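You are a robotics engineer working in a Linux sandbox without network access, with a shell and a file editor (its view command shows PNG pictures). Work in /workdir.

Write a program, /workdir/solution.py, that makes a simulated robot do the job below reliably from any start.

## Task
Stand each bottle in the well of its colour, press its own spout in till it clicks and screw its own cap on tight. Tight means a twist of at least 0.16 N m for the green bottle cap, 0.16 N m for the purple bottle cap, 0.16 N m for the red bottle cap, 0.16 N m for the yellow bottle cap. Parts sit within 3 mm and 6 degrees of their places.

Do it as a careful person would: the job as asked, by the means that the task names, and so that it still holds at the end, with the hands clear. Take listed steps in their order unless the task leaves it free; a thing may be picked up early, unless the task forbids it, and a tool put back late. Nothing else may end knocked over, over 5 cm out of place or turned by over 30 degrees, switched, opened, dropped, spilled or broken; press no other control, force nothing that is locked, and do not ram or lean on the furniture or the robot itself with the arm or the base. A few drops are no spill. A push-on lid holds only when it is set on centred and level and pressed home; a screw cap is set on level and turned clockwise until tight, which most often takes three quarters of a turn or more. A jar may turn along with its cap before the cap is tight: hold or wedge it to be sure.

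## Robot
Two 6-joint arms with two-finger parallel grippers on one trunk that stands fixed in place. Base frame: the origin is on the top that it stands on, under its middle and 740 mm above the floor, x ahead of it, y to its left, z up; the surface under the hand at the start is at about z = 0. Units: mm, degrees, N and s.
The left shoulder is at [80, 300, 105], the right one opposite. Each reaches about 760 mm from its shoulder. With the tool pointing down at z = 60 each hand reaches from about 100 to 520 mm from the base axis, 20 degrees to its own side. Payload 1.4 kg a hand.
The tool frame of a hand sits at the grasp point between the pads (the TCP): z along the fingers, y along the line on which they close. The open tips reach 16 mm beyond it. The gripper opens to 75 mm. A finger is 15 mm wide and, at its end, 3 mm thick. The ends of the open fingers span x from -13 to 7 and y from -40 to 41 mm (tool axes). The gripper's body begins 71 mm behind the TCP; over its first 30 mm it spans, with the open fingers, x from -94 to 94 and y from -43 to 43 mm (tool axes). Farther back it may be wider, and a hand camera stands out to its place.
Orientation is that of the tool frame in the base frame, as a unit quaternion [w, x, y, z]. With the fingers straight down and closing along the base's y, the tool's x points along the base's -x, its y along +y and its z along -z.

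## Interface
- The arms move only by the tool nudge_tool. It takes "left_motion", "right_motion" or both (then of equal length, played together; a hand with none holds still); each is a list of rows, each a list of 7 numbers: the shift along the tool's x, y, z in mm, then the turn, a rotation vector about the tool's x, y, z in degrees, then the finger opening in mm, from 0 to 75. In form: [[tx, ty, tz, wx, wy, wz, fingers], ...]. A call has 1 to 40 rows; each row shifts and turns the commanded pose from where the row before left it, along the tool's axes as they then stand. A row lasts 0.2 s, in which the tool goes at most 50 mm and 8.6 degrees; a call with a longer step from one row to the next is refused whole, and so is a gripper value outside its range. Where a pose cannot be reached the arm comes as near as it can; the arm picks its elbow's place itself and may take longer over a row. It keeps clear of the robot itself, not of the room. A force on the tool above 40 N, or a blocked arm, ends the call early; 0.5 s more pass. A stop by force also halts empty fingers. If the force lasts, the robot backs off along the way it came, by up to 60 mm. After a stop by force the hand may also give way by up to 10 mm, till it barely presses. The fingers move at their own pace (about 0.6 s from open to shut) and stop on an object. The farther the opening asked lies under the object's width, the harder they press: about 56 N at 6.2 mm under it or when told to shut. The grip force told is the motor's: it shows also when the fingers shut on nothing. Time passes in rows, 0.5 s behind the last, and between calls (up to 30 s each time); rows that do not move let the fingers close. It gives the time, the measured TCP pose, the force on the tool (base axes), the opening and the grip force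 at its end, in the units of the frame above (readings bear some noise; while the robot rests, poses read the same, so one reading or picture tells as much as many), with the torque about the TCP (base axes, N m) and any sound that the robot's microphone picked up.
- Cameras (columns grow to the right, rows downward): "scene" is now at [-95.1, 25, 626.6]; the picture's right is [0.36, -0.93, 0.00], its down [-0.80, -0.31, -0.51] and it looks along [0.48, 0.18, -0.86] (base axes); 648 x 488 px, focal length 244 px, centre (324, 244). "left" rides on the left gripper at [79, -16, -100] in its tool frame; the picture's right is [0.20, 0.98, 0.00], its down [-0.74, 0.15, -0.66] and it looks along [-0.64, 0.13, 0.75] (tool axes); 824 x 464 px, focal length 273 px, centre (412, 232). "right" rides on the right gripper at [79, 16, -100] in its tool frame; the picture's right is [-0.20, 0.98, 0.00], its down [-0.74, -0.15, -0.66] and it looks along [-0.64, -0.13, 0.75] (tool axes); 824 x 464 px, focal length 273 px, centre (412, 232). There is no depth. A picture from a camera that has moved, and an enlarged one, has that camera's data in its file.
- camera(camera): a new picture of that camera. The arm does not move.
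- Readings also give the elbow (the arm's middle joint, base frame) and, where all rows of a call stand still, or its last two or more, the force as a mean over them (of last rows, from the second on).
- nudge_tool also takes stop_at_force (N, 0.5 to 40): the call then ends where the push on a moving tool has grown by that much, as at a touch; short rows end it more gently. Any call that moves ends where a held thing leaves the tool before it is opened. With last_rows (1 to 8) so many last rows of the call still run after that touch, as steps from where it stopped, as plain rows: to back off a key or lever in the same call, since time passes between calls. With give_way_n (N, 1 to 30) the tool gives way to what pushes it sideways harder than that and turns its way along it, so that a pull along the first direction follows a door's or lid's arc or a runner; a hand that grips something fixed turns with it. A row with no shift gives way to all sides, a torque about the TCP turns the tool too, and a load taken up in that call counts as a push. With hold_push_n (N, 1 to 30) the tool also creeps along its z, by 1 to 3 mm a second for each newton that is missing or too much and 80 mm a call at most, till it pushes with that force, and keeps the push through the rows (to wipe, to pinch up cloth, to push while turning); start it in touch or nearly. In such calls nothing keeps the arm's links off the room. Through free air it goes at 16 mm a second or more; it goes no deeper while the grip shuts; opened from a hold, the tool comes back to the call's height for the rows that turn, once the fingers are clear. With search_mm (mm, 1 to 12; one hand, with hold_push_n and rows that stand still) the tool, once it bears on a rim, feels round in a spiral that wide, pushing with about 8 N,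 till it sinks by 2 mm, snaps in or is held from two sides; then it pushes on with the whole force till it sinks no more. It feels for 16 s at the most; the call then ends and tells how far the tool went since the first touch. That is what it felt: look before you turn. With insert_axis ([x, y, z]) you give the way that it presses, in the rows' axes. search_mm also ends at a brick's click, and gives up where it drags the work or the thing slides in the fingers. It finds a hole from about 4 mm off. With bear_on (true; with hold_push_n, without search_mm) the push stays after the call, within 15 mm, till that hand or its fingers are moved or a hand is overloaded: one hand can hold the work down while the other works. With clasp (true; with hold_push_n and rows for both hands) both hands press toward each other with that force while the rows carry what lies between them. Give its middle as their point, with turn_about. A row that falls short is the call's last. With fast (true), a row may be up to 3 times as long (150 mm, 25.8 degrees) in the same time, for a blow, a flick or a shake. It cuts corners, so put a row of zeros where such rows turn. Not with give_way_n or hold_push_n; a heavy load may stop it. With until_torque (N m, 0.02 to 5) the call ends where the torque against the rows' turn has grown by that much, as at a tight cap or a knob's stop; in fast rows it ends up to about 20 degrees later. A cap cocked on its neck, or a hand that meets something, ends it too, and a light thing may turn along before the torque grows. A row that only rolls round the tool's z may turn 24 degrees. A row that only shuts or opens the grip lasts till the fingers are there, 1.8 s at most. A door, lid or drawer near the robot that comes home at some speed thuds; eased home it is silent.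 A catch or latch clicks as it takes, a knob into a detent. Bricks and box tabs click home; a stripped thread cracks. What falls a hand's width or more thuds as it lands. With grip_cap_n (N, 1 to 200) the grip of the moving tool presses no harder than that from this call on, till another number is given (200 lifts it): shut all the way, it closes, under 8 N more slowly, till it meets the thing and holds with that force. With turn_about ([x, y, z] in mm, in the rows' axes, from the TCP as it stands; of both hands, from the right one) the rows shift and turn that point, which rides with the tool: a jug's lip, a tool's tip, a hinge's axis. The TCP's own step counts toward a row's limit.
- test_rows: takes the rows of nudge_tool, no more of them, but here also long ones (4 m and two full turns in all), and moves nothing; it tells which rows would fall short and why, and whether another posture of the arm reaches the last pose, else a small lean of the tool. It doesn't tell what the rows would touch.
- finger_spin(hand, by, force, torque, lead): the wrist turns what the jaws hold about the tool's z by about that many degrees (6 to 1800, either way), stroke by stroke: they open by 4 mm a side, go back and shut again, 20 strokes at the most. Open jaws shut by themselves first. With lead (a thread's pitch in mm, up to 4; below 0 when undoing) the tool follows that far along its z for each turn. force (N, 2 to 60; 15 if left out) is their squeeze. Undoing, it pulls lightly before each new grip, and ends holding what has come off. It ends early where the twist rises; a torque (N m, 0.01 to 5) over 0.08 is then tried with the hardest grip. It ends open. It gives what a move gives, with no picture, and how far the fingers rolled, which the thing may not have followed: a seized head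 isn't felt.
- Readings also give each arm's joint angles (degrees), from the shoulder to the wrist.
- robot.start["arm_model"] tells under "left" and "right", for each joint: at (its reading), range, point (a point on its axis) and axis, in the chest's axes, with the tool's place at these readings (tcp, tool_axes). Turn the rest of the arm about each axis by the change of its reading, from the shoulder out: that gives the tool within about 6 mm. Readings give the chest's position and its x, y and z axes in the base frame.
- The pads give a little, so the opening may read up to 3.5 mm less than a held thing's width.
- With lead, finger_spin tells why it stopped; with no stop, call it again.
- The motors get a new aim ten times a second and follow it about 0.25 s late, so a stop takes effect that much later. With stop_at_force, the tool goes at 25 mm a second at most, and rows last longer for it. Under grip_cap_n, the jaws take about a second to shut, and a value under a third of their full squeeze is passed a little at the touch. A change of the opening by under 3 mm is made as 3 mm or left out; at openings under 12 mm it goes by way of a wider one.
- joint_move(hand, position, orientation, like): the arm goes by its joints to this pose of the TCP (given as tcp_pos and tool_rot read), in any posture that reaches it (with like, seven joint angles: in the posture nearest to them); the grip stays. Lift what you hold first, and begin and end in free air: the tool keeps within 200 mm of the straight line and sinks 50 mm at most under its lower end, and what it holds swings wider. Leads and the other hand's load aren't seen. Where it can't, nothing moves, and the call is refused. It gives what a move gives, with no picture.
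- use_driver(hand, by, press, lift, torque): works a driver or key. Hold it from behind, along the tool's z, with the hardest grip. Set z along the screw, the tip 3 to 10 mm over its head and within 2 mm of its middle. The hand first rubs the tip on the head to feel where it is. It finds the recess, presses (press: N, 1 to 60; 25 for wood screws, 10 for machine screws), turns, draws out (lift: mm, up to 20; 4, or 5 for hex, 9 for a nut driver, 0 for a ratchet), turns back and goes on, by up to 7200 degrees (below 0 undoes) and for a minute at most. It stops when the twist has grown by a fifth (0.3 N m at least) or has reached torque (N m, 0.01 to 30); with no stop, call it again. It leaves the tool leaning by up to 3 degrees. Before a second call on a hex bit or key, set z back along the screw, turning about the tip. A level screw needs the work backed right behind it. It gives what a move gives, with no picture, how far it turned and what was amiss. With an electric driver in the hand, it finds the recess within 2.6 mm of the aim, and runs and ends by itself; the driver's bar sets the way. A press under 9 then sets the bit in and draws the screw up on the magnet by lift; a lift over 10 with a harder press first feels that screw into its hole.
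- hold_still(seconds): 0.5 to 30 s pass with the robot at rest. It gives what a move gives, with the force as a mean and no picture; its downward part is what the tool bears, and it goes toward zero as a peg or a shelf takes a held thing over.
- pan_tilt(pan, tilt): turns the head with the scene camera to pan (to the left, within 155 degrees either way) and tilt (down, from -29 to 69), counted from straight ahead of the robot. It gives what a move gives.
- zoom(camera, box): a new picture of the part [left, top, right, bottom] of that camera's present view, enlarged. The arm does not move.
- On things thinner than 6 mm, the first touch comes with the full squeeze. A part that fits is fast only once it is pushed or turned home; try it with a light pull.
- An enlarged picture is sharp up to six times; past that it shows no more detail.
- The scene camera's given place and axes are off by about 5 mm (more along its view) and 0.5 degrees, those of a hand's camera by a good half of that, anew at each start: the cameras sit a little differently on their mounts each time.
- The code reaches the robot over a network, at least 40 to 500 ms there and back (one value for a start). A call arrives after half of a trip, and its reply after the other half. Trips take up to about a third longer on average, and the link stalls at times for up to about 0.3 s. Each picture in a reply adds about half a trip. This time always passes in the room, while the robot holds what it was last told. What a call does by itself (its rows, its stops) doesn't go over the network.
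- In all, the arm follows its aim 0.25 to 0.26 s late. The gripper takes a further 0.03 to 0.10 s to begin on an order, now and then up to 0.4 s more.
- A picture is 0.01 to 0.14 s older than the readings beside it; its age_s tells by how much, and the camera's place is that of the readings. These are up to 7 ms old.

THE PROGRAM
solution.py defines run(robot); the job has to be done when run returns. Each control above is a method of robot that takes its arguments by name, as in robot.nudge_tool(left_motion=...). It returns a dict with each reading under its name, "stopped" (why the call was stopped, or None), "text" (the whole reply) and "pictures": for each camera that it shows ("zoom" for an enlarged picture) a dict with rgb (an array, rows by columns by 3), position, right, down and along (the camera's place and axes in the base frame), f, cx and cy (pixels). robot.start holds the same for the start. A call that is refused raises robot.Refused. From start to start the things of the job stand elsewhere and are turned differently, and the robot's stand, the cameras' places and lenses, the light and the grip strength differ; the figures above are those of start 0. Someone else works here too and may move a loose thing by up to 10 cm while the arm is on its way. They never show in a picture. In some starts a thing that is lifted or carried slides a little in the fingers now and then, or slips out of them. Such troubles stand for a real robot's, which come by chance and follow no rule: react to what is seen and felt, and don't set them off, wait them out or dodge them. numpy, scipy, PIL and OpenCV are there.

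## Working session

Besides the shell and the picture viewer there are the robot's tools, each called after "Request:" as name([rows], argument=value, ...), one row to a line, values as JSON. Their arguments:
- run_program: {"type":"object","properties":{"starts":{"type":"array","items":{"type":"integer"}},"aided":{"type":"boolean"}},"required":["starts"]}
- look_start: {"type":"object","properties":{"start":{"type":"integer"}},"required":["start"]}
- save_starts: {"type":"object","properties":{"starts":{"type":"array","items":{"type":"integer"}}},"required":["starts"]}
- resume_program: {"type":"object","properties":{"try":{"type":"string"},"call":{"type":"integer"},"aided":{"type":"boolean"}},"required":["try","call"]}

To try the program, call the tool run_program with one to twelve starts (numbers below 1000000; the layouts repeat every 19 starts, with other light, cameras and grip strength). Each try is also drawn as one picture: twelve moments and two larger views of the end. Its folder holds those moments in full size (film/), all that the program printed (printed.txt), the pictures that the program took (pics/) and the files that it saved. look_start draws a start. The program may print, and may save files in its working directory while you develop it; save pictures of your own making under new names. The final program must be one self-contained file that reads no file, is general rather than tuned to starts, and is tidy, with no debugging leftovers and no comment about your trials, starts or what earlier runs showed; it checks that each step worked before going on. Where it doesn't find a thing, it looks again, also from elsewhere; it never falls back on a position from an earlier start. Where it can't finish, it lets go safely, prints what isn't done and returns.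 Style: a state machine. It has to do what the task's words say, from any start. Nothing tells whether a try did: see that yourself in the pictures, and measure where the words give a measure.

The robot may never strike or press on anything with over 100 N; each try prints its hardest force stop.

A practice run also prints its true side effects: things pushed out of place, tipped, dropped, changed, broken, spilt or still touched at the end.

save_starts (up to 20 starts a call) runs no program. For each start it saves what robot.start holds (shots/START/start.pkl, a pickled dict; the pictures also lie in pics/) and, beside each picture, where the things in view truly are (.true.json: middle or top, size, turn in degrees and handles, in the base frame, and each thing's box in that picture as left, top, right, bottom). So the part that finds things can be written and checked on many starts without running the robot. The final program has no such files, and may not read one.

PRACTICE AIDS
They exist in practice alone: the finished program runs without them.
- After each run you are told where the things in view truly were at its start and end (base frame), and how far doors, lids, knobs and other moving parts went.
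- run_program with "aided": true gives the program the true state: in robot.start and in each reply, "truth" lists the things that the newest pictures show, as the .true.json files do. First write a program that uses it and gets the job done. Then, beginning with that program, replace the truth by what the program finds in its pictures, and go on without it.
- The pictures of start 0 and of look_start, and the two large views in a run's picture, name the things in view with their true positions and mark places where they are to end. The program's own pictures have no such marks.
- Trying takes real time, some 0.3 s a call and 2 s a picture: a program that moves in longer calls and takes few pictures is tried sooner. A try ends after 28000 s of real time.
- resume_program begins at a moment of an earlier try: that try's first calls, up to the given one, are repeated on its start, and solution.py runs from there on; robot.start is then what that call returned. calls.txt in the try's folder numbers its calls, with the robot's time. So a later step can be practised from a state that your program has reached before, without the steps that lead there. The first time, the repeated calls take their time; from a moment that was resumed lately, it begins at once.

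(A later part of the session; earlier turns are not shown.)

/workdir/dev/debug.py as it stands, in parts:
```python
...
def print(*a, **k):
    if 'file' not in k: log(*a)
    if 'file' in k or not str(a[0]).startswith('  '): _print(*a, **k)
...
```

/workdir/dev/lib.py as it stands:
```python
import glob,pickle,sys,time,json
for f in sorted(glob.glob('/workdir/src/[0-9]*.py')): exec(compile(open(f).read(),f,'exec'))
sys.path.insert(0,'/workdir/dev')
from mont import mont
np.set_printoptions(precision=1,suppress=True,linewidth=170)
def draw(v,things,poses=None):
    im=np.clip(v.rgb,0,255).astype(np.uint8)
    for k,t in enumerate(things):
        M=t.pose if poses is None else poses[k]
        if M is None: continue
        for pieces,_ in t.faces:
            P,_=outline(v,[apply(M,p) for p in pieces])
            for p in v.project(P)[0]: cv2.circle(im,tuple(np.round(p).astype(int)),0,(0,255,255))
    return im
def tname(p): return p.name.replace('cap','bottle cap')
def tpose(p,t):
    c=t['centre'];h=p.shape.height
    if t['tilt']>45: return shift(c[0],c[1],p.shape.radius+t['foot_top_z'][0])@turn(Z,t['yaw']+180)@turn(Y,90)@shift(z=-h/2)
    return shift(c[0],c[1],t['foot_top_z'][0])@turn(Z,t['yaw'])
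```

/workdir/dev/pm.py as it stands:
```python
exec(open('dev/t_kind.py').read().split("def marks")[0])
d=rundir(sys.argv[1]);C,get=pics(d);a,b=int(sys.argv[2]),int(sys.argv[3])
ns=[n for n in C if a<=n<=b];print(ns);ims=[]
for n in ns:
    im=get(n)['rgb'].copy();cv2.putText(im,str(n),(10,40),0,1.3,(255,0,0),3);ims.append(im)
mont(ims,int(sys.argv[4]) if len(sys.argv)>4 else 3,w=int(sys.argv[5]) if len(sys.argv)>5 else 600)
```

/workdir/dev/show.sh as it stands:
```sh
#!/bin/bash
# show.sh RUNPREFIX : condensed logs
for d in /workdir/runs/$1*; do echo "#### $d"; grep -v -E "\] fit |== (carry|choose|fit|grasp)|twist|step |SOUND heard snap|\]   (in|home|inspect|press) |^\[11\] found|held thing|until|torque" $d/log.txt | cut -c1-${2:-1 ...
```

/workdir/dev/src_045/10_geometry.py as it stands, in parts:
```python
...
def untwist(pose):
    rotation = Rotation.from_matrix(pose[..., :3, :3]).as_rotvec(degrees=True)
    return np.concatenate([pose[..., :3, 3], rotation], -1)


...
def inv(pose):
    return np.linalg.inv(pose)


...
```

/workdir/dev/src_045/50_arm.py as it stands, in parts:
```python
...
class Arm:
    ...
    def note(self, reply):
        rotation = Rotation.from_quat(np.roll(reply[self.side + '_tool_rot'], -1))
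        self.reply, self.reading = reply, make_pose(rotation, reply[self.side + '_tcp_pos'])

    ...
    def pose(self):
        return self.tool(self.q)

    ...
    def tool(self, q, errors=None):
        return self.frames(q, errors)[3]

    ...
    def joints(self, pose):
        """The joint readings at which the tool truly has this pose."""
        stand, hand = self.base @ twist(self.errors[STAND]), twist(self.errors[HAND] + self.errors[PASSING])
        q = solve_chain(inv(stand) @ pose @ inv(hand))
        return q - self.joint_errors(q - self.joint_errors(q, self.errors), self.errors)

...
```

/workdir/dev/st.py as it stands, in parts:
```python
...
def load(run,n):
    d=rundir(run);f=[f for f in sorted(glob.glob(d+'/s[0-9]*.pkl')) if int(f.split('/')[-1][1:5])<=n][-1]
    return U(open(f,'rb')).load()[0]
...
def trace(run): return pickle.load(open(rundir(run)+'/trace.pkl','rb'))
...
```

View /workdir/v/m.png

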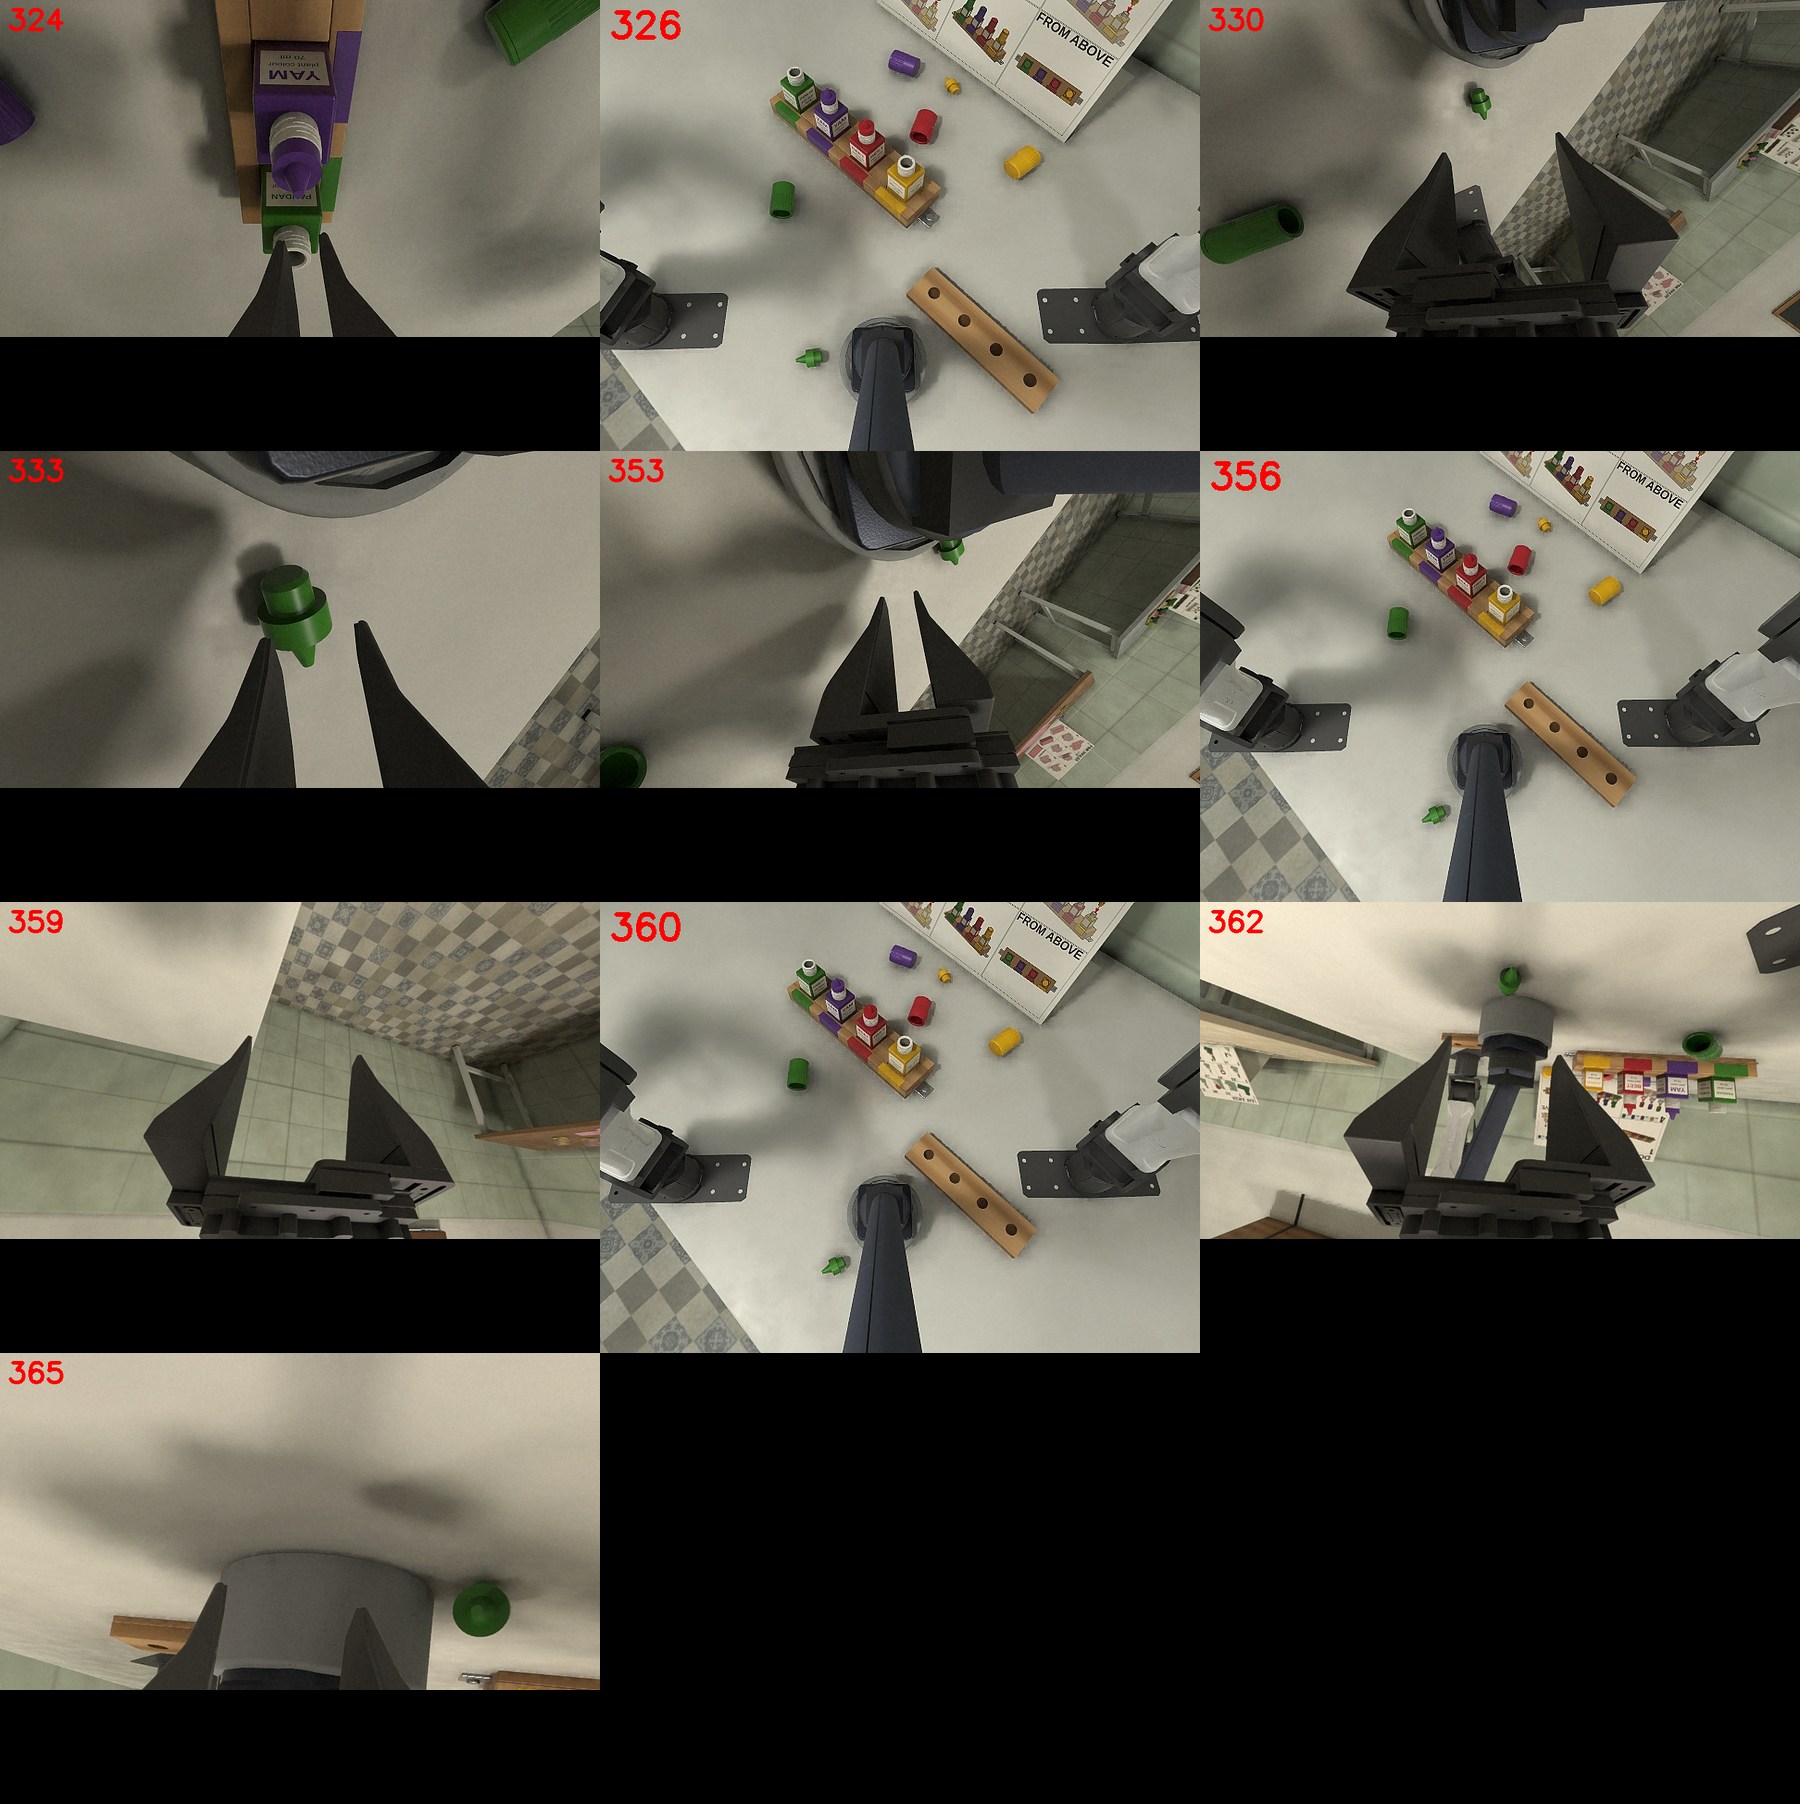

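```bash
cd /workdir && for d in runs/0[34]*; do s=${d##*start}; if [ $((s % 19)) = 5 ] && [ -f $d/log.txt ]; then echo "## $d"; grep -E "green spout" $d/log.txt | grep -v "\] fit\|inspect" | cut -c1-130 | head -12; fi; done; cat dev/debug.py | head -80
```

```text
## runs/037_start119
[11] found green spout [ 8.  98.3 10.3] tilt 90 ev 0.00
[332] == approach green spout left stage cost 17.0 w32 o39.0 pitch 60 t=0 cpu=63
[338] == grasp green spout left stage cost 11.1 w32 o39.0 pitch 60 t=0 cpu=64
[366] == approach green spout left  cost 4.3 w20.4 o34.4 pitch 70 t=0 cpu=68
[372] == grasp green spout left  cost 4.3 w20.4 o34.4 pitch 70 t=0 cpu=69
## runs/044_start5
[11] found green spout [12.1 93.9 10.2] tilt 90 ev 0.00
[378] == approach green spout right stage cost 19.1 w13.5 o20.5 pitch 60 t=0 cpu=61
[385] == grasp green spout right stage cost 13.2 w13.5 o20.5 pitch 60 t=0 cpu=61
[404] == approach green spout left stage cost 28.7 w20.4 o36.4 pitch 70 t=0 cpu=65
[413] == grasp green spout left stage cost 30.1 w20.4 o36.4 pitch 70 t=0 cpu=86
[438] changed green spout [261.8 234.2  10.2] [261.7 219.9  11.8] dot 0.9 ev 0.00
[440] == approach green spout left  cost 4.1 w20.4 o34.4 pitch 88 t=0 cpu=106
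[446] == grasp green spout left  cost 4.2 w20.4 o34.4 pitch 88 t=0 cpu=107
## runs/046_start157
[11] found green spout [12.7 88.  10.2] tilt 90 ev 0.00
[326] == approach green spout right stage cost 22.7 w13.5 o20.5 pitch 60 t=0 cpu=64
[333] == grasp green spout right stage cost 22.1 w13.5 o20.5 pitch 60 t=0 cpu=72
[350] grasp: the fingers closed to 0.0 mm on the green spout
[353] changed green spout [ 8.7 88.8 10.2] [-62.3  69.1  10.2] dot 1.0 ev 0.00
[356] == approach green spout left  cost 24.3 w20.4 o34.4 pitch 50 t=0 cpu=81
[360] == approach green spout left  cost 27.3 w20.4 o34.4 pitch 50 t=0 cpu=119
[365] changed green spout [-59.2  66.7  10.2] [37.6 59.3 10.2] dot 1.0 ev 0.00
[467] == approach green spout left stage cost 16.7 w32 o46.0 pitch 45 t=0 cpu=190
[470] changed green spout [36.6 59.7 10.2] [33.5 65.5 10.2] dot 0.8 ev 0.00
[472] == approach green spout left stage cost 17.9 w13.5 o20.5 pitch 60 t=0 cpu=199
[476] == approach green spout left stage cost 23.1 w13.5 o29.5 pitch 60 t=0 cpu=206

# ================= DEV ONLY
import pickle, base64, zlib, time, traceback
np.set_printoptions(precision=1, suppress=True, linewidth=170)
LOG = open('log.txt', 'w'); G = dict(n=0, truth={}, job=None, pic=0)
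def log(*a):
    print(f'[{G["n"]}]', *a, file=LOG); LOG.flush()
class Rob:
    def __init__(s, r): s.r = r; s.start = r.start; s.Refused = r.Refused
    def __getattr__(s, k):
        f = getattr(s.r, k)
        def g(**kw):
            G['n'] += 1
            r = f(**kw); G['last'] = r
            for t in r.get('truth') or (): G['truth'][t['name']] = t
            if k in ('nudge_tool', 'joint_move'):
                h = 'left' if 'left_motion' in kw or kw.get('hand') == 'left' else 'right'
                G.setdefault('trace', []).append((G['n'], h, {a: b for a, b in kw.items()}, {a: b for a, b in r.items() if a not in ('pictures', 'truth')}))
                if r['stopped'] or any('out of reach' in key for key in r): log('STOP', r['stopped'], [(key, r[key]) for key in r if 'out of reach' in key])
                for key in r:
                    if 'sound' in key or 'hear' in key: log('SOUND', key, r[key])
            return r
        return g
def overlay(v, items, tag):
    im = np.clip(v.rgb, 0, 255).astype(np.uint8)
    for t, M in items:
        for pieces, _ in t.faces:
            P, _ = outline(v, [apply(M, p) for p in pieces])
            for p in v.project(P)[0]: cv2.circle(im, tuple(np.round(p).astype(int)), 0, (0, 255, 255))
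    cv2.imwrite(f'd{G["n"]:04d}_{tag}.jpg', im[..., ::-1], [1, 92])
_fit = Fit.__init__
def _f(s, view, guesses, camera_covariance=np.diag(FIXED**2), reaches=(5, 3, 2, 1, 1), first=np.zeros(6)):
    _fit(s, view, guesses, camera_covariance, reaches, first)
    if (reaches[-1] == 0.6 or reaches[0] == 6) and DEBUG:
        log('fit', s.step, np.sqrt(np.diag(s.covariance))[:3], ' '.join(f'{t.name}:{a:.2f}' + (str((M - M0)[:3, 3]) if t.held is not None else '') for (t, M0, _), M, a in zip(guesses, s.poses, s.agreement)))
        p, view.pose = view.pose, s.camera
        overlay(view, [(g[0], M) for g, M in zip(guesses, s.poses)], 'fit'); view.pose = p
Fit.__init__ = _f
_rec = World.record
def _r(s, view, part, pose):
    old = part.pose; _rec(s, view, part, pose)
    if old is None: log('found', part.name, part.middle, f'tilt {tilt(part.pose):.0f} ev {part.evidence:.2f}')
    elif old[:3, 2] @ part.pose[:3, 2] < 0.9 or norm(apply(old, part.shape.middle) - part.middle) > 12: log('changed', part.name, apply(old, part.shape.middle), part.middle, f'dot {old[:3, 2] @ part.pose[:3, 2]:.1f} ev {part.evidence:.2f}')
World.record = _r
class P(pickle.Pickler):
    def persistent_id(s, o): return 'R' if isinstance(o, Rob) else ('C', o.__name__) if isinstance(o, type) and globals().get(o.__name__) is o and o.__module__ == Job.__module__ else None
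class U(pickle.Unpickler):
    def persistent_load(s, i): return G['rob'] if i == 'R' else globals()[i[1]]
_step = Job.step
def _s(job, state):
    for a in job.arms: a.reply = {k: v for k, v in a.reply.items() if k not in ('pictures', 'truth', 'arm_model')}
    with open(f's{G["n"]:04d}_{state.__name__}.pkl', 'wb') as f: P(f).dump((job, state.__name__, G['n']))
    m = job.move; t0 = time.process_time()
    log('==', state.__name__, *([m.part.name, m.arm.side, 'stage' if m.goal is not None else '', f'cost {m.cost:.1f} w{m.hold.width} o{m.opening} pitch {tilt(m.tool) - 90:.0f}'] if m and state.__name__ in ('approach', 'grasp') else []), f't={G.get("last", {}).get("time", 0):.0f} cpu={t0:.0f}')
    if STOP(job, state.__name__): return None
    def wrapped():
        try: return state()
        except Exception as e:
            if not isinstance(e, Trouble): log(traceback.format_exc()); G['crashes'] = G.get('crashes', 0) + 1
            raise
    wrapped.__name__ = state.__name__
    if G.get('crashes', 0) > 1: return None
    return _step(job, wrapped)
Job.step = _s
_print = print
def print(*a, **k):
    if 'file' not in k: log(*a)
    if 'file' in k or not str(a[0]).startswith('  '): _print(*a, **k)
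def run(robot):
    G['rob'] = r = Rob(robot)
    try:
        if RESUME:
            import io
            job, name, G['n'] = U(io.BytesIO(zlib.decompress(base64.b64decode(RESUME)))).load()
            r.start = dict(robot.start, pictures={k: dict(rgb=np.zeros(s, np.uint8), f=f) for k, (s, f) in CAMS.items()})
            G['job'] = job
            for t in (job.world.rack, job.world.board, job.world.leaflet, *job.world.parts.values()):
                t.shape = SHAPES[t.kind]
            for a in job.arms:
                if not hasattr(a, 'first_q'): a.first_q = np.array([0, 25, -16, 81, 0, 0.]); a.calibrations = 1
```

```bash
cd /workdir && cat > /tmp/t.py <<'EOF'
exec(open('dev/st.py').read())
T=trace('046_start157');print(type(T),len(T));print(T[335] if isinstance(T,list) else list(T)[:3])
EOF
python /tmp/t.py | cut -c1-1500
```

```text
<class 'list'> 598
(437, 'left', {'left_motion': [[2.545577925246249, 0.07960620540467289, 0.6280349224908832, 3.0022785886710704e-05, -0.00227294161602021, 0.000269116584020679, 0.0], [2.5456301706036584, 0.07960786908390105, 0.6280722854797034, 2.7416707649814587e-05, -0.002329261575071603, 0.0002677196194622456, 0.0], [2.54562297911923, 0.07959228402785357, 0.6281127379308344, 3.047703567026671e-05, -0.0024004704527272195, 0.00026602310290335326, 0.0], [2.5456175447346254, 0.07957689812135982, 0.628145808378278, 3.3567889393504705e-05, -0.0024723389248884845, 0.00026429936766717856, 0.0], [2.5456140103221543, 0.07956173128127375, 0.6281708717691572, 3.66842486688533e-05, -0.0025447466825116866, 0.00026255054587514474, 0.0], [0.0, 0.0, 0.0, 2.306897642305992e-15, -8.000667900290475e-17, 6.205067209224233e-16, 0.0]]}, {'stopped': None, 'text': "time: 825.5\nleft_tcp_pos: [247.1, -20.0, 84.1]\nleft_tool_rot: [0.531, 0.373, 0.693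, -0.313]\nleft_force: [-0.5, 0.0, 0.8]\nleft_moment: [-0.02, 0.04, 0.01]\nleft_grip_width: 19.3\nleft_finger_force: 51.6\nleft_joint angles: [59.8, -10.6, 0.0, 160.0, -45.6, 90.9, 2.4]\nleft_elbow: [46.0, 325.1, 365.0]\nright_tcp_pos: [157.9, -457.8, 212.4]\nright_tool_rot: [0.119, 0.481, 0.865, -0.071]\nright_force: [0.2, 0.2, 0.4]\nright_moment: [0.03, 0.0, -0.03]\nright_grip_width: 34.5\nright_finger_force: 0.1\nright_joint angles: [-57.7, -19.7, 0.0, 99.7, 84.0, 90.6, 0.4]\nright_elbow: [22.9, -242.0, 354.0]\nleft joints allow a turn about the tool's z of: [120.0, -
```

```bash
cd /workdir && cat > dev/tr.py <<'EOF'
exec(open('dev/st.py').read())
run,a,b=sys.argv[1],int(sys.argv[2]),int(sys.argv[3])
job=load(run,a);m=job.move
if m: print('tool',m.tool[:3,3],'z',m.tool[:3,2].round(2),'q',m.arm.joints(m.tool),'part',m.part.pose[:3,3],m.part.pose[:3,2].round(2))
for n,h,kw,r in trace(run):
    if a<=n<=b:
        arm=job.arms[h=='right'];arm.note(r);rows=kw.get(h+'_motion',[])
        e=untwist(inv(m.tool)@arm.pose) if m and len(sys.argv)<5 else arm.pose[:3,3]
        print(n,h[0],len(rows),'t',r['time'],'off',e,'F',r[h+'_force'],'w',r[h+'_grip_width'],r['stopped'] and r['stopped'][:60] or '',r.get('heard') or '')
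EOF
python dev/tr.py 046_start157 333 353; python dev/tr.py 046_start157 360 365
```

```text
tool [16.  78.6 20.6] z [-0.5 -0.1 -0.9] q [ 88.2  40.9 -14.   62.4  31.9  -9.9] part [10.6 72.9 10.2] [-0.1  1.  -0. ]
334 r 2 t 575.6 off [ -1.6   7.  -35.1   0.1   0.    0.3] F [1.0, 0.5, 0.5] w 20.0  
335 r 2 t 576.7 off [ -0.3   8.9 -35.1   0.2   0.2   0.3] F [0.9, 1.3, 0.1] w 20.0  
336 r 3 t 577.9 off [ -0.9   6.1 -21.5   0.3  -0.   -0.4] F [0.2, 1.0, 0.8] w 20.0  
337 r 2 t 578.9 off [  0.4   5.  -18.7  -0.   -0.    0.1] F [-0.1, 0.2, -0.5] w 20.0  
338 r 2 t 580.0 off [  0.6   6.3 -20.1  -0.1   0.1   0.1] F [-1.1, -4.5, -2.0] w 20.0  
339 r 2 t 581.0 off [ -0.5   6.4 -21.2  -0.1  -0.1   0. ] F [-1.1, -2.3, -0.7] w 20.0  
340 r 2 t 582.0 off [ -0.7   6.2 -21.1  -0.1  -0.1   0. ] F [0.5, 0.4, -0.1] w 20.0  
341 r 3 t 583.3 off [-0.1  1.4 -8.1 -0.1 -0.4 -0.1] F [0.4, -0.4, 0.7] w 20.0  
342 r 2 t 584.3 off [-0.1  1.5 -6.4 -0.1 -0.4 -0.1] F [1.3, -0.5, 0.8] w 20.0  
343 r 2 t 585.3 off [ 1.   2.4 -4.7 -0.1  0.3  0.3] F [-0.2, -1.5, -0.1] w 20.0  
344 r 2 t 586.4 off [ 0.6  1.9 -4.9 -0.2  0.3  0.2] F [-0.4, -1.4, 0.6] w 20.0  
345 r 2 t 587.4 off [ 0.3  2.6 -3.1 -0.4  0.2  0.3] F [0.5, 1.1, 2.2] w 20.2  
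346 r 2 t 588.4 off [ 0.4  2.6 -2.7 -0.4  0.2  0.3] F [0.8, -0.5, 2.9] w 20.5  
347 r 2 t 589.5 off [ 0.4  2.6 -2.7 -0.4  0.2  0.3] F [0.4, -0.1, 1.8] w 20.5  
348 r 2 t 590.6 off [ 0.4  2.7 -2.7 -0.4  0.2  0.3] F [-0.9, -0.4, 1.5] w 20.5  
349 r 2 t 591.6 off [ 0.4  2.7 -2.7 -0.4  0.2  0.3] F [-0.5, -1.5, 2.7] w 20.5  
350 r 3 t 593.2 off [ 4.4  3.2 -3.5 -0.4  0.7  0.7] F [0.5, -1.4, 2.8] w 0.0  
351 r 3 t 594.7 off [-0.9  0.7 -1.4 -0.3 -0.5 -0.2] F [0.9, -0.4, 0.9] w 20.0  
352 r 6 t 596.5 off [ -2.5  15.  -27.1  -0.2  -0.3   0.1] F [-0.4, -2.0, -0.1] w 20.0  
tool [-64.5  74.4  18.5] z [ 0.3 -0.6 -0.8] q [-130.7  -13.1   55.8   32.1   37.2  -59.8] part [-55.7  54.4  10.2] [-0.4  0.9 -0. ]
361 l 34 t 673.3 off [-31.4  -0.  -88.8  -0.3   0.2  -0.1] F [0.6, 0.8, 0.7] w 75.0  
363 l 3 t 675.3 off [-31.4  -0.5 -89.   -0.2   0.2   0.3] F [0.3, -0.5, -0.5] w 35.0  
364 l 5 t 676.9 off [-16.4   0.8 -35.6   0.9  -0.3  -0.3] F [-0.2, 0.7, 0.3] w 35.0  
```

```bash
cd /workdir && sed -n '/^\[1[0-9][0-9]\] == approach/,/^\[260\] ==/p' runs/046_start160/log.txt | grep -v "\]   in " | cut -c1-150 | tail -62; python dev/tr.py 046_start160 222 240; python dev/pm.py 046_start160 214 260 4 450
```

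```text
[241] fit [ 0.  0.  0. -0.  0. -0.] [0. 0. 0.] green bottle:0.26[-0.2  0.4 -0.3]
[241] fit [-0. -0.  0.  0.  0.  0.] [0. 0. 0.] green bottle:0.12[-1.3  0.5 -1.4]
[241] fit [ 0.  0. -0.  0.  0. -0.] [0. 0. 0.] green bottle:0.29[-4.5 -0.4  2.8]
[241] fit [-0. -0. -0.  0. -0.  0.] [0. 0. 0.] green bottle:0.05[-0.7 -0.1 -0.4]
[241] fit [ 0.  0. -0. -0. -0. -0.] [0. 0. 0.] green bottle:0.52[-1.6 -1.2  1.4]
[241] fit [ 0.  0.  0. -0.  0. -0.] [0. 0. 0.] green bottle:0.40[-2.2 -1.5 -0.8]
[241] fit [-0.  0.  0. -0.  0. -0.] [0. 0. 0.] green bottle:0.49[ 0.5 -1.2 -3.6]
[241] fit [ 0. -0. -0.  0.  0.  0.] [0. 0. 0.] green bottle:0.44[-2.6  0.3  0.6]
[241] fit [ 0.  0. -0. -0.  0. -0.] [0. 0. 0.] green bottle:0.45[-4.8  0.8  5.3]
[241] fit [ 0. -0.  0.  0.  0.  0.] [0. 0. 0.] green bottle:0.44[-1.3 -0.2 -2.4]
[241] fit [ 0. -0. -0. -0.  0. -0.] [0. 0. 0.] green bottle:0.40[-4.   1.1  1.2]
[241] fit [ 0.  0. -0. -0.  0. -0.] [0. 0. 0.] green bottle:0.40[-4.2  1.5  2. ]
[241] fit [ 0. -0.  0.  0.  0.  0.] [0. 0. 0.] green bottle:0.37[-3.9  0.6  0.4]
[246] STOP stopped in row 2 (left hand): the force on the tool passed its limit at 54 N (the readings are from after the stop); the commanded pose is 
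[246] lay_down: the left arm was stopped: stopped in row 2 (left hand): the force on the tool passed its limit at 54 N (the readings are from after th
[246] == recover t=444 cpu=56
[246] == carry t=444 cpu=56
[248] == lay_down t=447 cpu=57
[249] fit [-0.  0.  0. -0. -0. -0.] [0. 0. 0.] green bottle:0.49[ 0.4  0.1 -0.7]
[249] fit [ 0.  0.  0. -0.  0. -0.] [0. 0. 0.] green bottle:0.41[-3.1 -0.4 -3.9]
[249] fit [ 0.  0.  0. -0.  0. -0.] [0. 0. 0.] green bottle:0.42[-9.3 -0.4 -5. ]
[249] fit [-0.  0.  0. -0. -0. -0.] [0. 0. 0.] green bottle:0.41[ 3.2 -0.4 -2.9]
[249] fit [ 0.  0. -0. -0.  0. -0.] [0. 0. 0.] green bottle:0.57[-9.1 -0.5  0.7]
[249] fit [ 0.  0. -0. -0.  0. -0.] [0. 0. 0.] green bottle:0.37[-6.8  0.9  0.7]
[249] fit [ 0.  0. -0. -0. -0. -0.] [0. 0. 0.] green bottle:0.56[-2.8 -0.4 -1.7]
[249] fit [ 0.  0.  0. -0.  0. -0.] [0. 0. 0.] green bottle:0.55[-2.8 -0.6 -5.8]
[249] fit [ 0.  0.  0. -0.  0. -0.] [0. 0. 0.] green bottle:0.28[-4.3 -0.4 -4.7]
[249] fit [ 0.  0. -0. -0.  0. -0.] [0. 0. 0.] green bottle:0.42[-4.2 -0.6  3.3]
[249] fit [-0.  0.  0. -0.  0. -0.] [0. 0. 0.] green bottle:0.59[ 0.7  0.1 -1. ]
[249] fit [ 0.  0. -0. -0. -0. -0.] [0. 0. 0.] green bottle:0.57[-2.4  0.   5.1]
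[249] fit [-0.  0.  0. -0.  0. -0.] [0. 0. 0.] green bottle:0.51[ 3.1  0.2 -6.5]
[249] fit [ 0.  0. -0. -0.  0. -0.] [0. 0. 0.] green bottle:0.26[-6.  -0.6  3.4]
[249] fit [ 0.  0. -0. -0.  0. -0.] [0. 0. 0.] green bottle:0.25[-0.5 -0.6  6.5]
[249] fit [ 0.  0. -0. -0. -0. -0.] [0. 0. 0.] green bottle:0.23[-5.7 -0.5  4.7]
[249] fit [ 0.  0. -0. -0.  0. -0.] [0. 0. 0.] green bottle:0.31[-13.6  -0.7   8.9]
[249] fit [ 0.  0. -0. -0.  0. -0.] [0. 0. 0.] green bottle:0.20[-11.1  -0.9   4.3]
[249] fit [ 0.  0. -0. -0. -0. -0.] [0. 0. 0.] green bottle:0.33[-13.3  -0.5   9.2]
[249] fit [ 0.  0.  0. -0.  0. -0.] [0. 0. 0.] green bottle:0.22[-0.1  0.3  0. ]
[249] fit [ 0.  0. -0. -0.  0. -0.] [0. 0. 0.] green bottle:0.08[-0.  0.  0.]
[249] fit [ 0.  0.  0. -0.  0. -0.] [0. 0. 0.] green bottle:0.26[-0.2  0.2 -0.3]
[249] fit [ 0. -0.  0.  0.  0.  0.] [0. 0. 0.] green bottle:0.34[-2.7  1.  -0.3]
[249] fit [ 0.  0. -0. -0. -0. -0.] [0. 0. 0.] green bottle:0.10[-2.5 -0.1  0.2]
[249] fit [-0.  0. -0. -0. -0. -0.] [0. 0. 0.] green bottle:0.06[-0.4  0.  -0.3]
[249] fit [ 0.  0. -0. -0. -0. -0.] [0. 0. 0.] green bottle:0.36[-4.5  0.4  3.7]
[249] fit [ 0.  0. -0. -0.  0. -0.] [0. 0. 0.] green bottle:0.32[-3.1 -1.6 -0.8]
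[249] fit [ 0.  0. -0. -0. -0. -0.] [0. 0. 0.] green bottle:0.35[-3.4  1.   0.5]
[249] fit [ 0.  0. -0. -0.  0. -0.] [0. 0. 0.] green bottle:0.44[-2.5  0.3  0.6]
[249] fit [ 0.  0. -0. -0.  0. -0.] [0. 0. 0.] green bottle:0.44[-4.4  0.8  4.9]
[249] fit [ 0. -0.  0.  0.  0. -0.] [0. 0. 0.] green bottle:0.42[-0.6 -0.2 -3.7]
[249] fit [ 0.  0.  0. -0.  0. -0.] [0. 0. 0.] green bottle:0.40[-3.5  1.1  0.6]
[249] fit [ 0. -0. -0.  0.  0.  0.] [0. 0. 0.] green bottle:0.39[-3.5  1.   0.8]
[249] fit [ 0. -0.  0.  0.  0.  0.] [0. 0. 0.] green bottle:0.38[-3.6  0.2 -0.1]
[254] STOP stopped in row 2 (left hand): the force on the tool passed its limit at 51 N (the readings are from after the stop); the commanded pose is 
[254] lay_down: the left arm was stopped: stopped in row 2 (left hand): the force on the tool passed its limit at 51 N (the readings are from after th
[254] == recover t=453 cpu=58
[254] recover: the left arm has no free way
[254] == recover t=453 cpu=58
[257] fit [ 0.4  0.9  1.9  0.1  0.1 -0. ] [0.2 0.3 0.2] rack:0.30 purple bottle:0.23 green cap:0.71 red cap:0.75 yellow spout:0.83
[257] == choose t=0 cpu=58
[260] fit [ 0.1  0.2  0.4 -0.   0.   0. ] [0.7 0.8 0.8] rack:0.50 board:0.65 purple bottle:0.31 red bottle:0.41 yellow bottle:0.34 green cap:0.83 purp
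[260] found green bottle [332.6  32.8  18. ] tilt 90 ev 0.00
[260] == approach green bottle right  cost 7.8 w36 o43.0 pitch 70 t=0 cpu=59
tool [294.   55.9  25.4] z [ 0.4 -0.3 -0.9] q [-48.4   1.8  38.   19.2   5.   -9.5] part [284.8  63.4  17.9] [ 0.8 -0.6  0. ]
223 l 2 t 413.2 off [-10.3  -0.8 -35.5  -0.   -0.1  -0.1] F [0.9, -2.8, 0.9] w 50.2  
224 l 3 t 414.5 off [ -6.6   0.1 -21.1  -0.1  -0.2  -0.2] F [1.0, -0.9, 0.9] w 50.2  
225 l 2 t 415.5 off [ -6.3  -0.1 -20.   -0.   -0.2  -0.1] F [0.3, -0.2, 0.7] w 50.2  
226 l 3 t 416.7 off [-1.8  0.3 -4.6 -0.  -0.2 -0.1] F [0.6, -0.3, 1.0] w 50.2  
227 l 2 t 417.8 off [-0.1 -0.1  0.3 -0.  -0.2 -0.1] F [-0.6, 0.0, 0.9] w 50.2  
228 l 3 t 419.2 off [ 0.1 -0.   0.8 -0.1 -0.2 -0.1] F [0.8, -0.7, 0.7] w 35.3  
229 l 6 t 421.0 off [ -2.9   0.8 -30.3  -0.3   1.3   0.2] F [2.3, -1.6, -1.4] w 35.3  
231 l 11 t 426.3 off [-12.3   1.4 -14.    0.4 -31.2   0.7] F [0.5, 0.2, -0.2] w 35.3  
233 l 4 t 428.0 off [ -8.9   0.6  -7.6   0.4 -31.6   0.6] F [-5.5, 9.0, 21.9] w 35.3  
234 l 2 t 429.0 off [ -8.9   0.   -7.4   0.7 -31.5   0.8] F [-6.9, 10.0, 27.4] w 35.3  
235 l 2 t 430.0 off [ -7.   -0.8  -5.1   0.9 -30.9   1.1] F [-8.4, 11.8, 33.0] w 35.3  
236 l 2 t 431.0 off [ -6.8  -1.   -5.    0.9 -30.9   1.2] F [-7.8, 11.0, 31.2] w 35.3  
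237 l 2 t 431.9 off [ -5.8  -1.1  -6.2   1.  -30.2   1.3] F [-1.1, 2.2, 4.0] w 35.3 stopped in row 2 (left hand): the force on the tool passed i 
238 l 6 t 433.8 off [-15.4   0.  -28.6   0.8 -29.    1.5] F [-0.1, 0.3, -2.1] w 35.3  
239 l 4 t 436.6 off [-13.9   1.4 -13.4   0.1 -31.7   0.3] F [-0.5, -0.8, -0.6] w 35.3  
240 l 0 t 437.5 off [-11.3   1.7 -13.5   0.2 -30.8   0.4] F [-0.5, 0.9, -2.0] w 35.3  
[214, 216, 219, 222, 230, 232, 241, 249, 257, 260]
```

View /workdir/v/m.png

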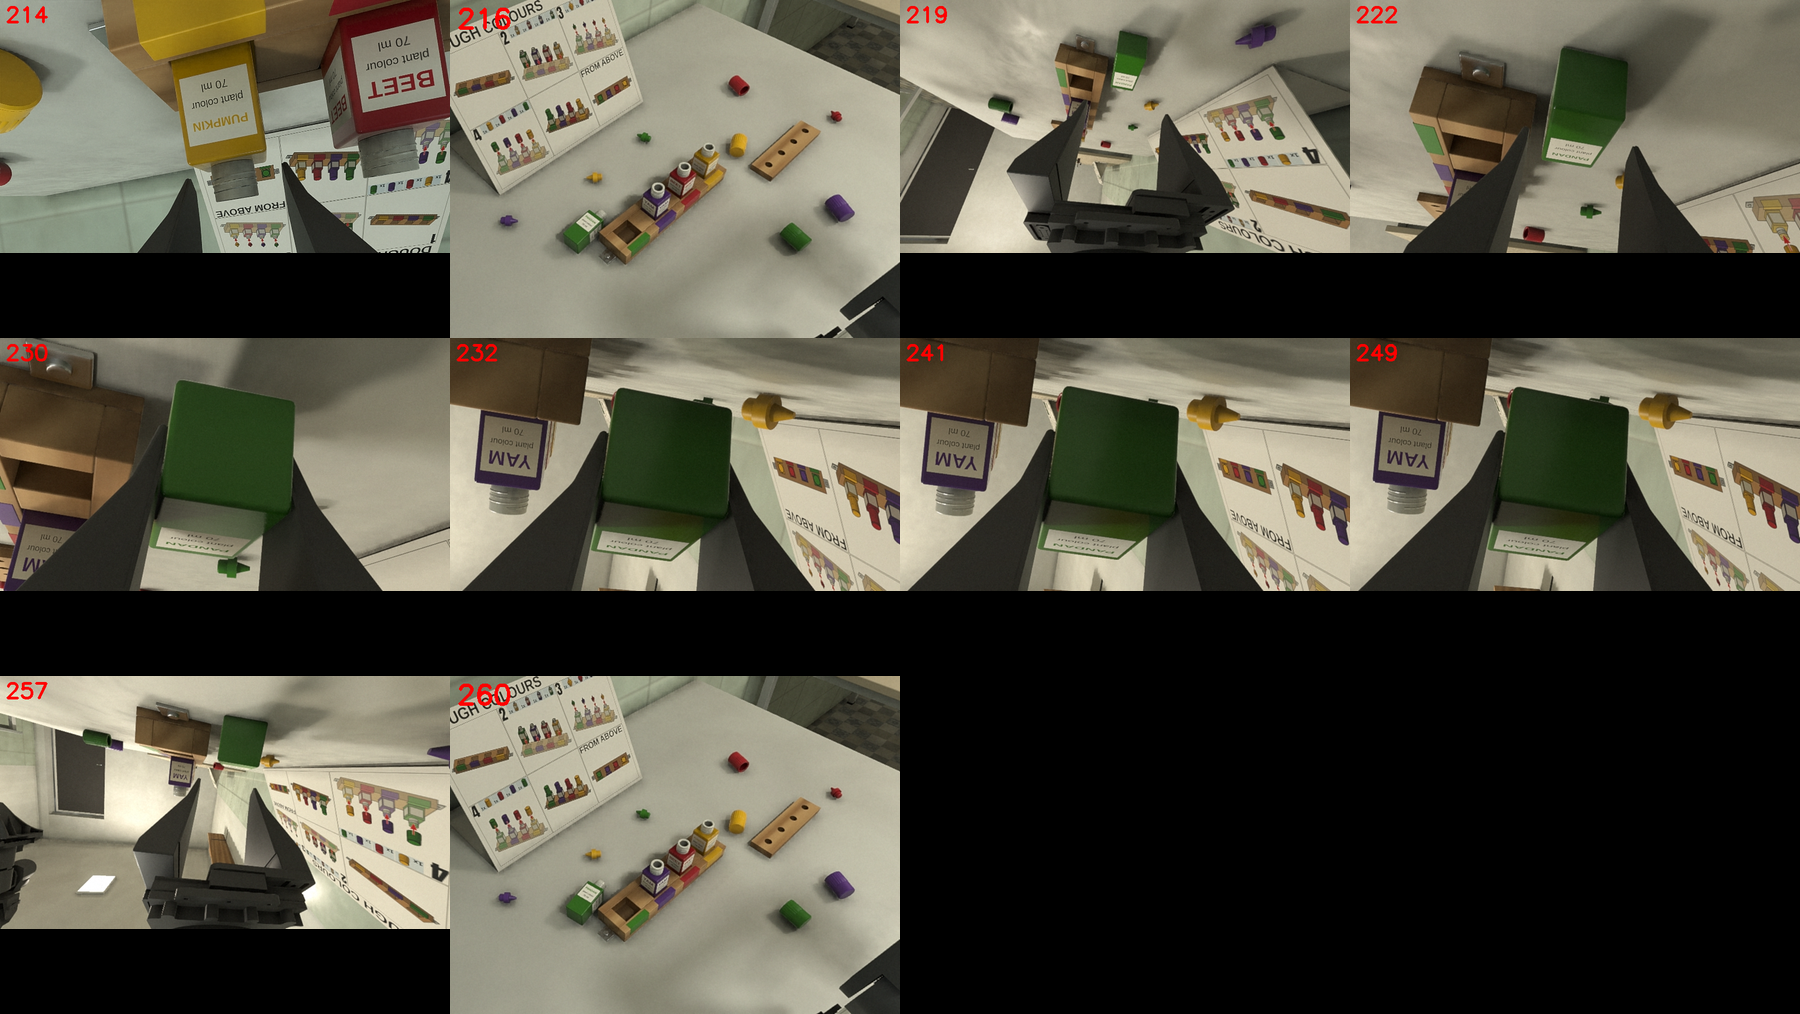

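```bash
cd /workdir && sh dev/show.sh 046_start160 200 | head -30; grep "^\[230\] fit" runs/046_start160/log.txt | cut -c1-140 | awk '{print $(NF-3),$(NF-2),$(NF-1),$NF}' | tr '\n' ';'; echo; sed -n '/^\[926\] ==/,/^\[964\] ==/p' runs/046_start160/log.txt | cut -c1-200
```

```text
#### /workdir/runs/046_start160
[0] == fold t=0 cpu=1
[2] == survey t=8 cpu=1
[12] == calibrate t=0 cpu=11
[27] == calibrate t=0 cpu=16
[42] == approach purple spout right stage cost 9.4 w20.4 o34.4 pitch 60 t=0 cpu=25
[65] == lay_down t=153 cpu=30
[76] == approach green bottle right  cost 2.1 w36 o50.0 pitch 70 t=0 cpu=32
[84] found green bottle [319.6  36.6  18. ] tilt 90 ev 0.00
[84] == approach purple bottle left  cost 2.1 w36 o50.0 pitch 70 t=0 cpu=35
[130] == approach red bottle right  cost 2.1 w36 o50.0 pitch 70 t=0 cpu=39
[172] == approach yellow bottle right  cost 4.0 w36 o50.0 pitch 40 t=0 cpu=44
[216] == approach green bottle left stage cost 10.7 w36 o50.0 pitch 60 t=0 cpu=50
[231] == lay_down t=426 cpu=53
[237] STOP stopped in row 2 (left hand): the force on the tool passed its limit at 46 N (the readings are from after the stop); the commanded pose is now the measured one []
[237] lay_down: the left arm was stopped: stopped in row 2 (left hand): the force on the tool passed its limit at 46 N (the readings are from after the stop); the commanded pose is now the measured on
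[237] == recover t=432 cpu=53
[240] == lay_down t=438 cpu=55
[246] STOP stopped in row 2 (left hand): the force on the tool passed its limit at 54 N (the readings are from after the stop); the commanded pose is now the measured one []
[246] lay_down: the left arm was stopped: stopped in row 2 (left hand): the force on the tool passed its limit at 54 N (the readings are from after the stop); the commanded pose is now the measured on
[246] == recover t=444 cpu=56
[248] == lay_down t=447 cpu=57
[254] STOP stopped in row 2 (left hand): the force on the tool passed its limit at 51 N (the readings are from after the stop); the commanded pose is now the measured one []
[254] lay_down: the left arm was stopped: stopped in row 2 (left hand): the force on the tool passed its limit at 51 N (the readings are from after the stop); the commanded pose is now the measured on
[254] == recover t=453 cpu=58
[254] recover: the left arm has no free way
[254] == recover t=453 cpu=58
[260] found green bottle [332.6  32.8  18. ] tilt 90 ev 0.00
[260] == approach green bottle right  cost 7.8 w36 o43.0 pitch 70 t=0 cpu=59
[299]   wiggled [-0.6 -0.5 15.1] [0.3, -0.7, -0.7]
green bottle:0.32[-0.9 -0.1 1.5];green bottle:0.02[-0.3 -0.5 4.2];green bottle:0.27[-5.1 -0.1 3.4];green bottle:0.00[0. 0. 0.];bottle:0.18[ 5.6 -0.1 -1.6];bottle:0.20[ 0.3 0. -0.2];bottle:0.01[ 1.7 -0.1 1.2];bottle:0.37[ 1.4 0.3 -1.8];green bottle:0.37[-5.1 0.1 -1.7];bottle:0.38[ 7.9 0.5 -1.8];green bottle:0.32[-1.4 0.2 2.5];green bottle:0.32[-6.9 -0.2 4.8];bottle:0.33[ 4.4 0.4 -0.4];green bottle:0.36[-2.4 0.2 6.4];green bottle:0.34[-4.4 -0.2 6.6];green bottle:0.40[1. 0.3 3.1];bottle:0.08[ 1.8 -2. 4.9];bottle:0.69[ 4.5 -0.5 2.1];green bottle:0.52[-3.1 0.8 13.5];green bottle:0.22[-6.4 -0.3 -1.8];green bottle:0.23[-6.5 -0.7 4.7];green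 bottle:0.10[-5. -0.6 0.5];green bottle:0.09[-3.3 0.2 -8.2];green bottle:0.09[-3.2 0.1 -7.8];green bottle:0.07[-0.4 -0.4 0.6];green bottle:0.18[-1. 2.9 1.1];green bottle:0.17[-3.1 1. -5.4];bottle:0.19[5. 2.1 0. ];green bottle:0.17[-1.4 -2.5 2.5];green bottle:0.16[-3.1 -3.4 -3.2];bottle:0.15[ 2.9 -0.3 1.2];green bottle:0.08[-0.4 0. -0.4];green bottle:0.08[-1.4 -0.3 -1.7];bottle:0.11[ 0.5 -0.6 0.4];
[926] == approach red cap right stage cost 14.0 w32 o56.0 pitch 35 t=0 cpu=111
[929] fit [ 0.  -0.   0.1  0.  -0.   0. ] [0.7 0.9 0.6] red cap:0.92
[932] fit [-0.   0.  -0.2  0.   0.  -0. ] [0.7 0.9 0.5] red cap:0.89
[932] == grasp red cap right stage cost 9.3 w32 o56.0 pitch 35 t=0 cpu=111
[948] fit [-0. -0. -0.  0. -0.  0.] [0. 0. 0.] red cap:0.81[0.5 0.4 1.7]
[948] == carry t=0 cpu=111
[949] STOP stopped in row 6 (right hand): the held thing left the tool; the commanded pose is now the measured one []
[949] carry: the right arm was stopped: stopped in row 6 (right hand): the held thing left the tool; the commanded pose is now the measured one
[949] == recover t=1754 cpu=117
[952] found red cap [ 791.9 -203.5   15.8] tilt 90 ev 1.74
[952] fit [-0. -0. -0. -0.  0.  0.] [0.8 0.9 0.6] red cap:0.95
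[952] == choose t=0 cpu=118
[955] fit [ 0.3 -0.1  0.7  0.   0.   0. ] [0.7 0.8 0.7] rack:0.58 board:0.56 green bottle:0.32 purple bottle:0.33 red bottle:0.48 yellow bottle:0.38 red cap:0.81
[955] == approach red cap right stage cost 17.2 w32 o39.0 pitch 34 t=0 cpu=123
[958] fit [ 0.  0.  0.  0. -0. -0.] [0.8 0.9 0.6] red cap:0.90
[958] == choose t=0 cpu=124
[960] fit [ 0.3  0.   0.6 -0.   0.   0. ] [0.7 0.8 0.7] rack:0.59 board:0.56 green bottle:0.31 purple bottle:0.33 red bottle:0.48 yellow bottle:0.38 red cap:0.79
[960] == approach red cap right stage cost 17.0 w32 o39.0 pitch 34 t=0 cpu=130
[962] fit [-0.   0.  -0.2 -0.   0.   0. ] [0.8 1.  0.6] red cap:0.92
[962] == choose t=0 cpu=130
[964] fit [ 0.3 -0.1  0.7  0.   0.   0. ] [0.7 0.8 0.8] rack:0.58 board:0.55 green bottle:0.30 purple bottle:0.32 red bottle:0.49 yellow bottle:0.37 red cap:0.81
[964] == approach red cap right stage cost 17.1 w32 o39.0 pitch 34 t=0 cpu=135
```

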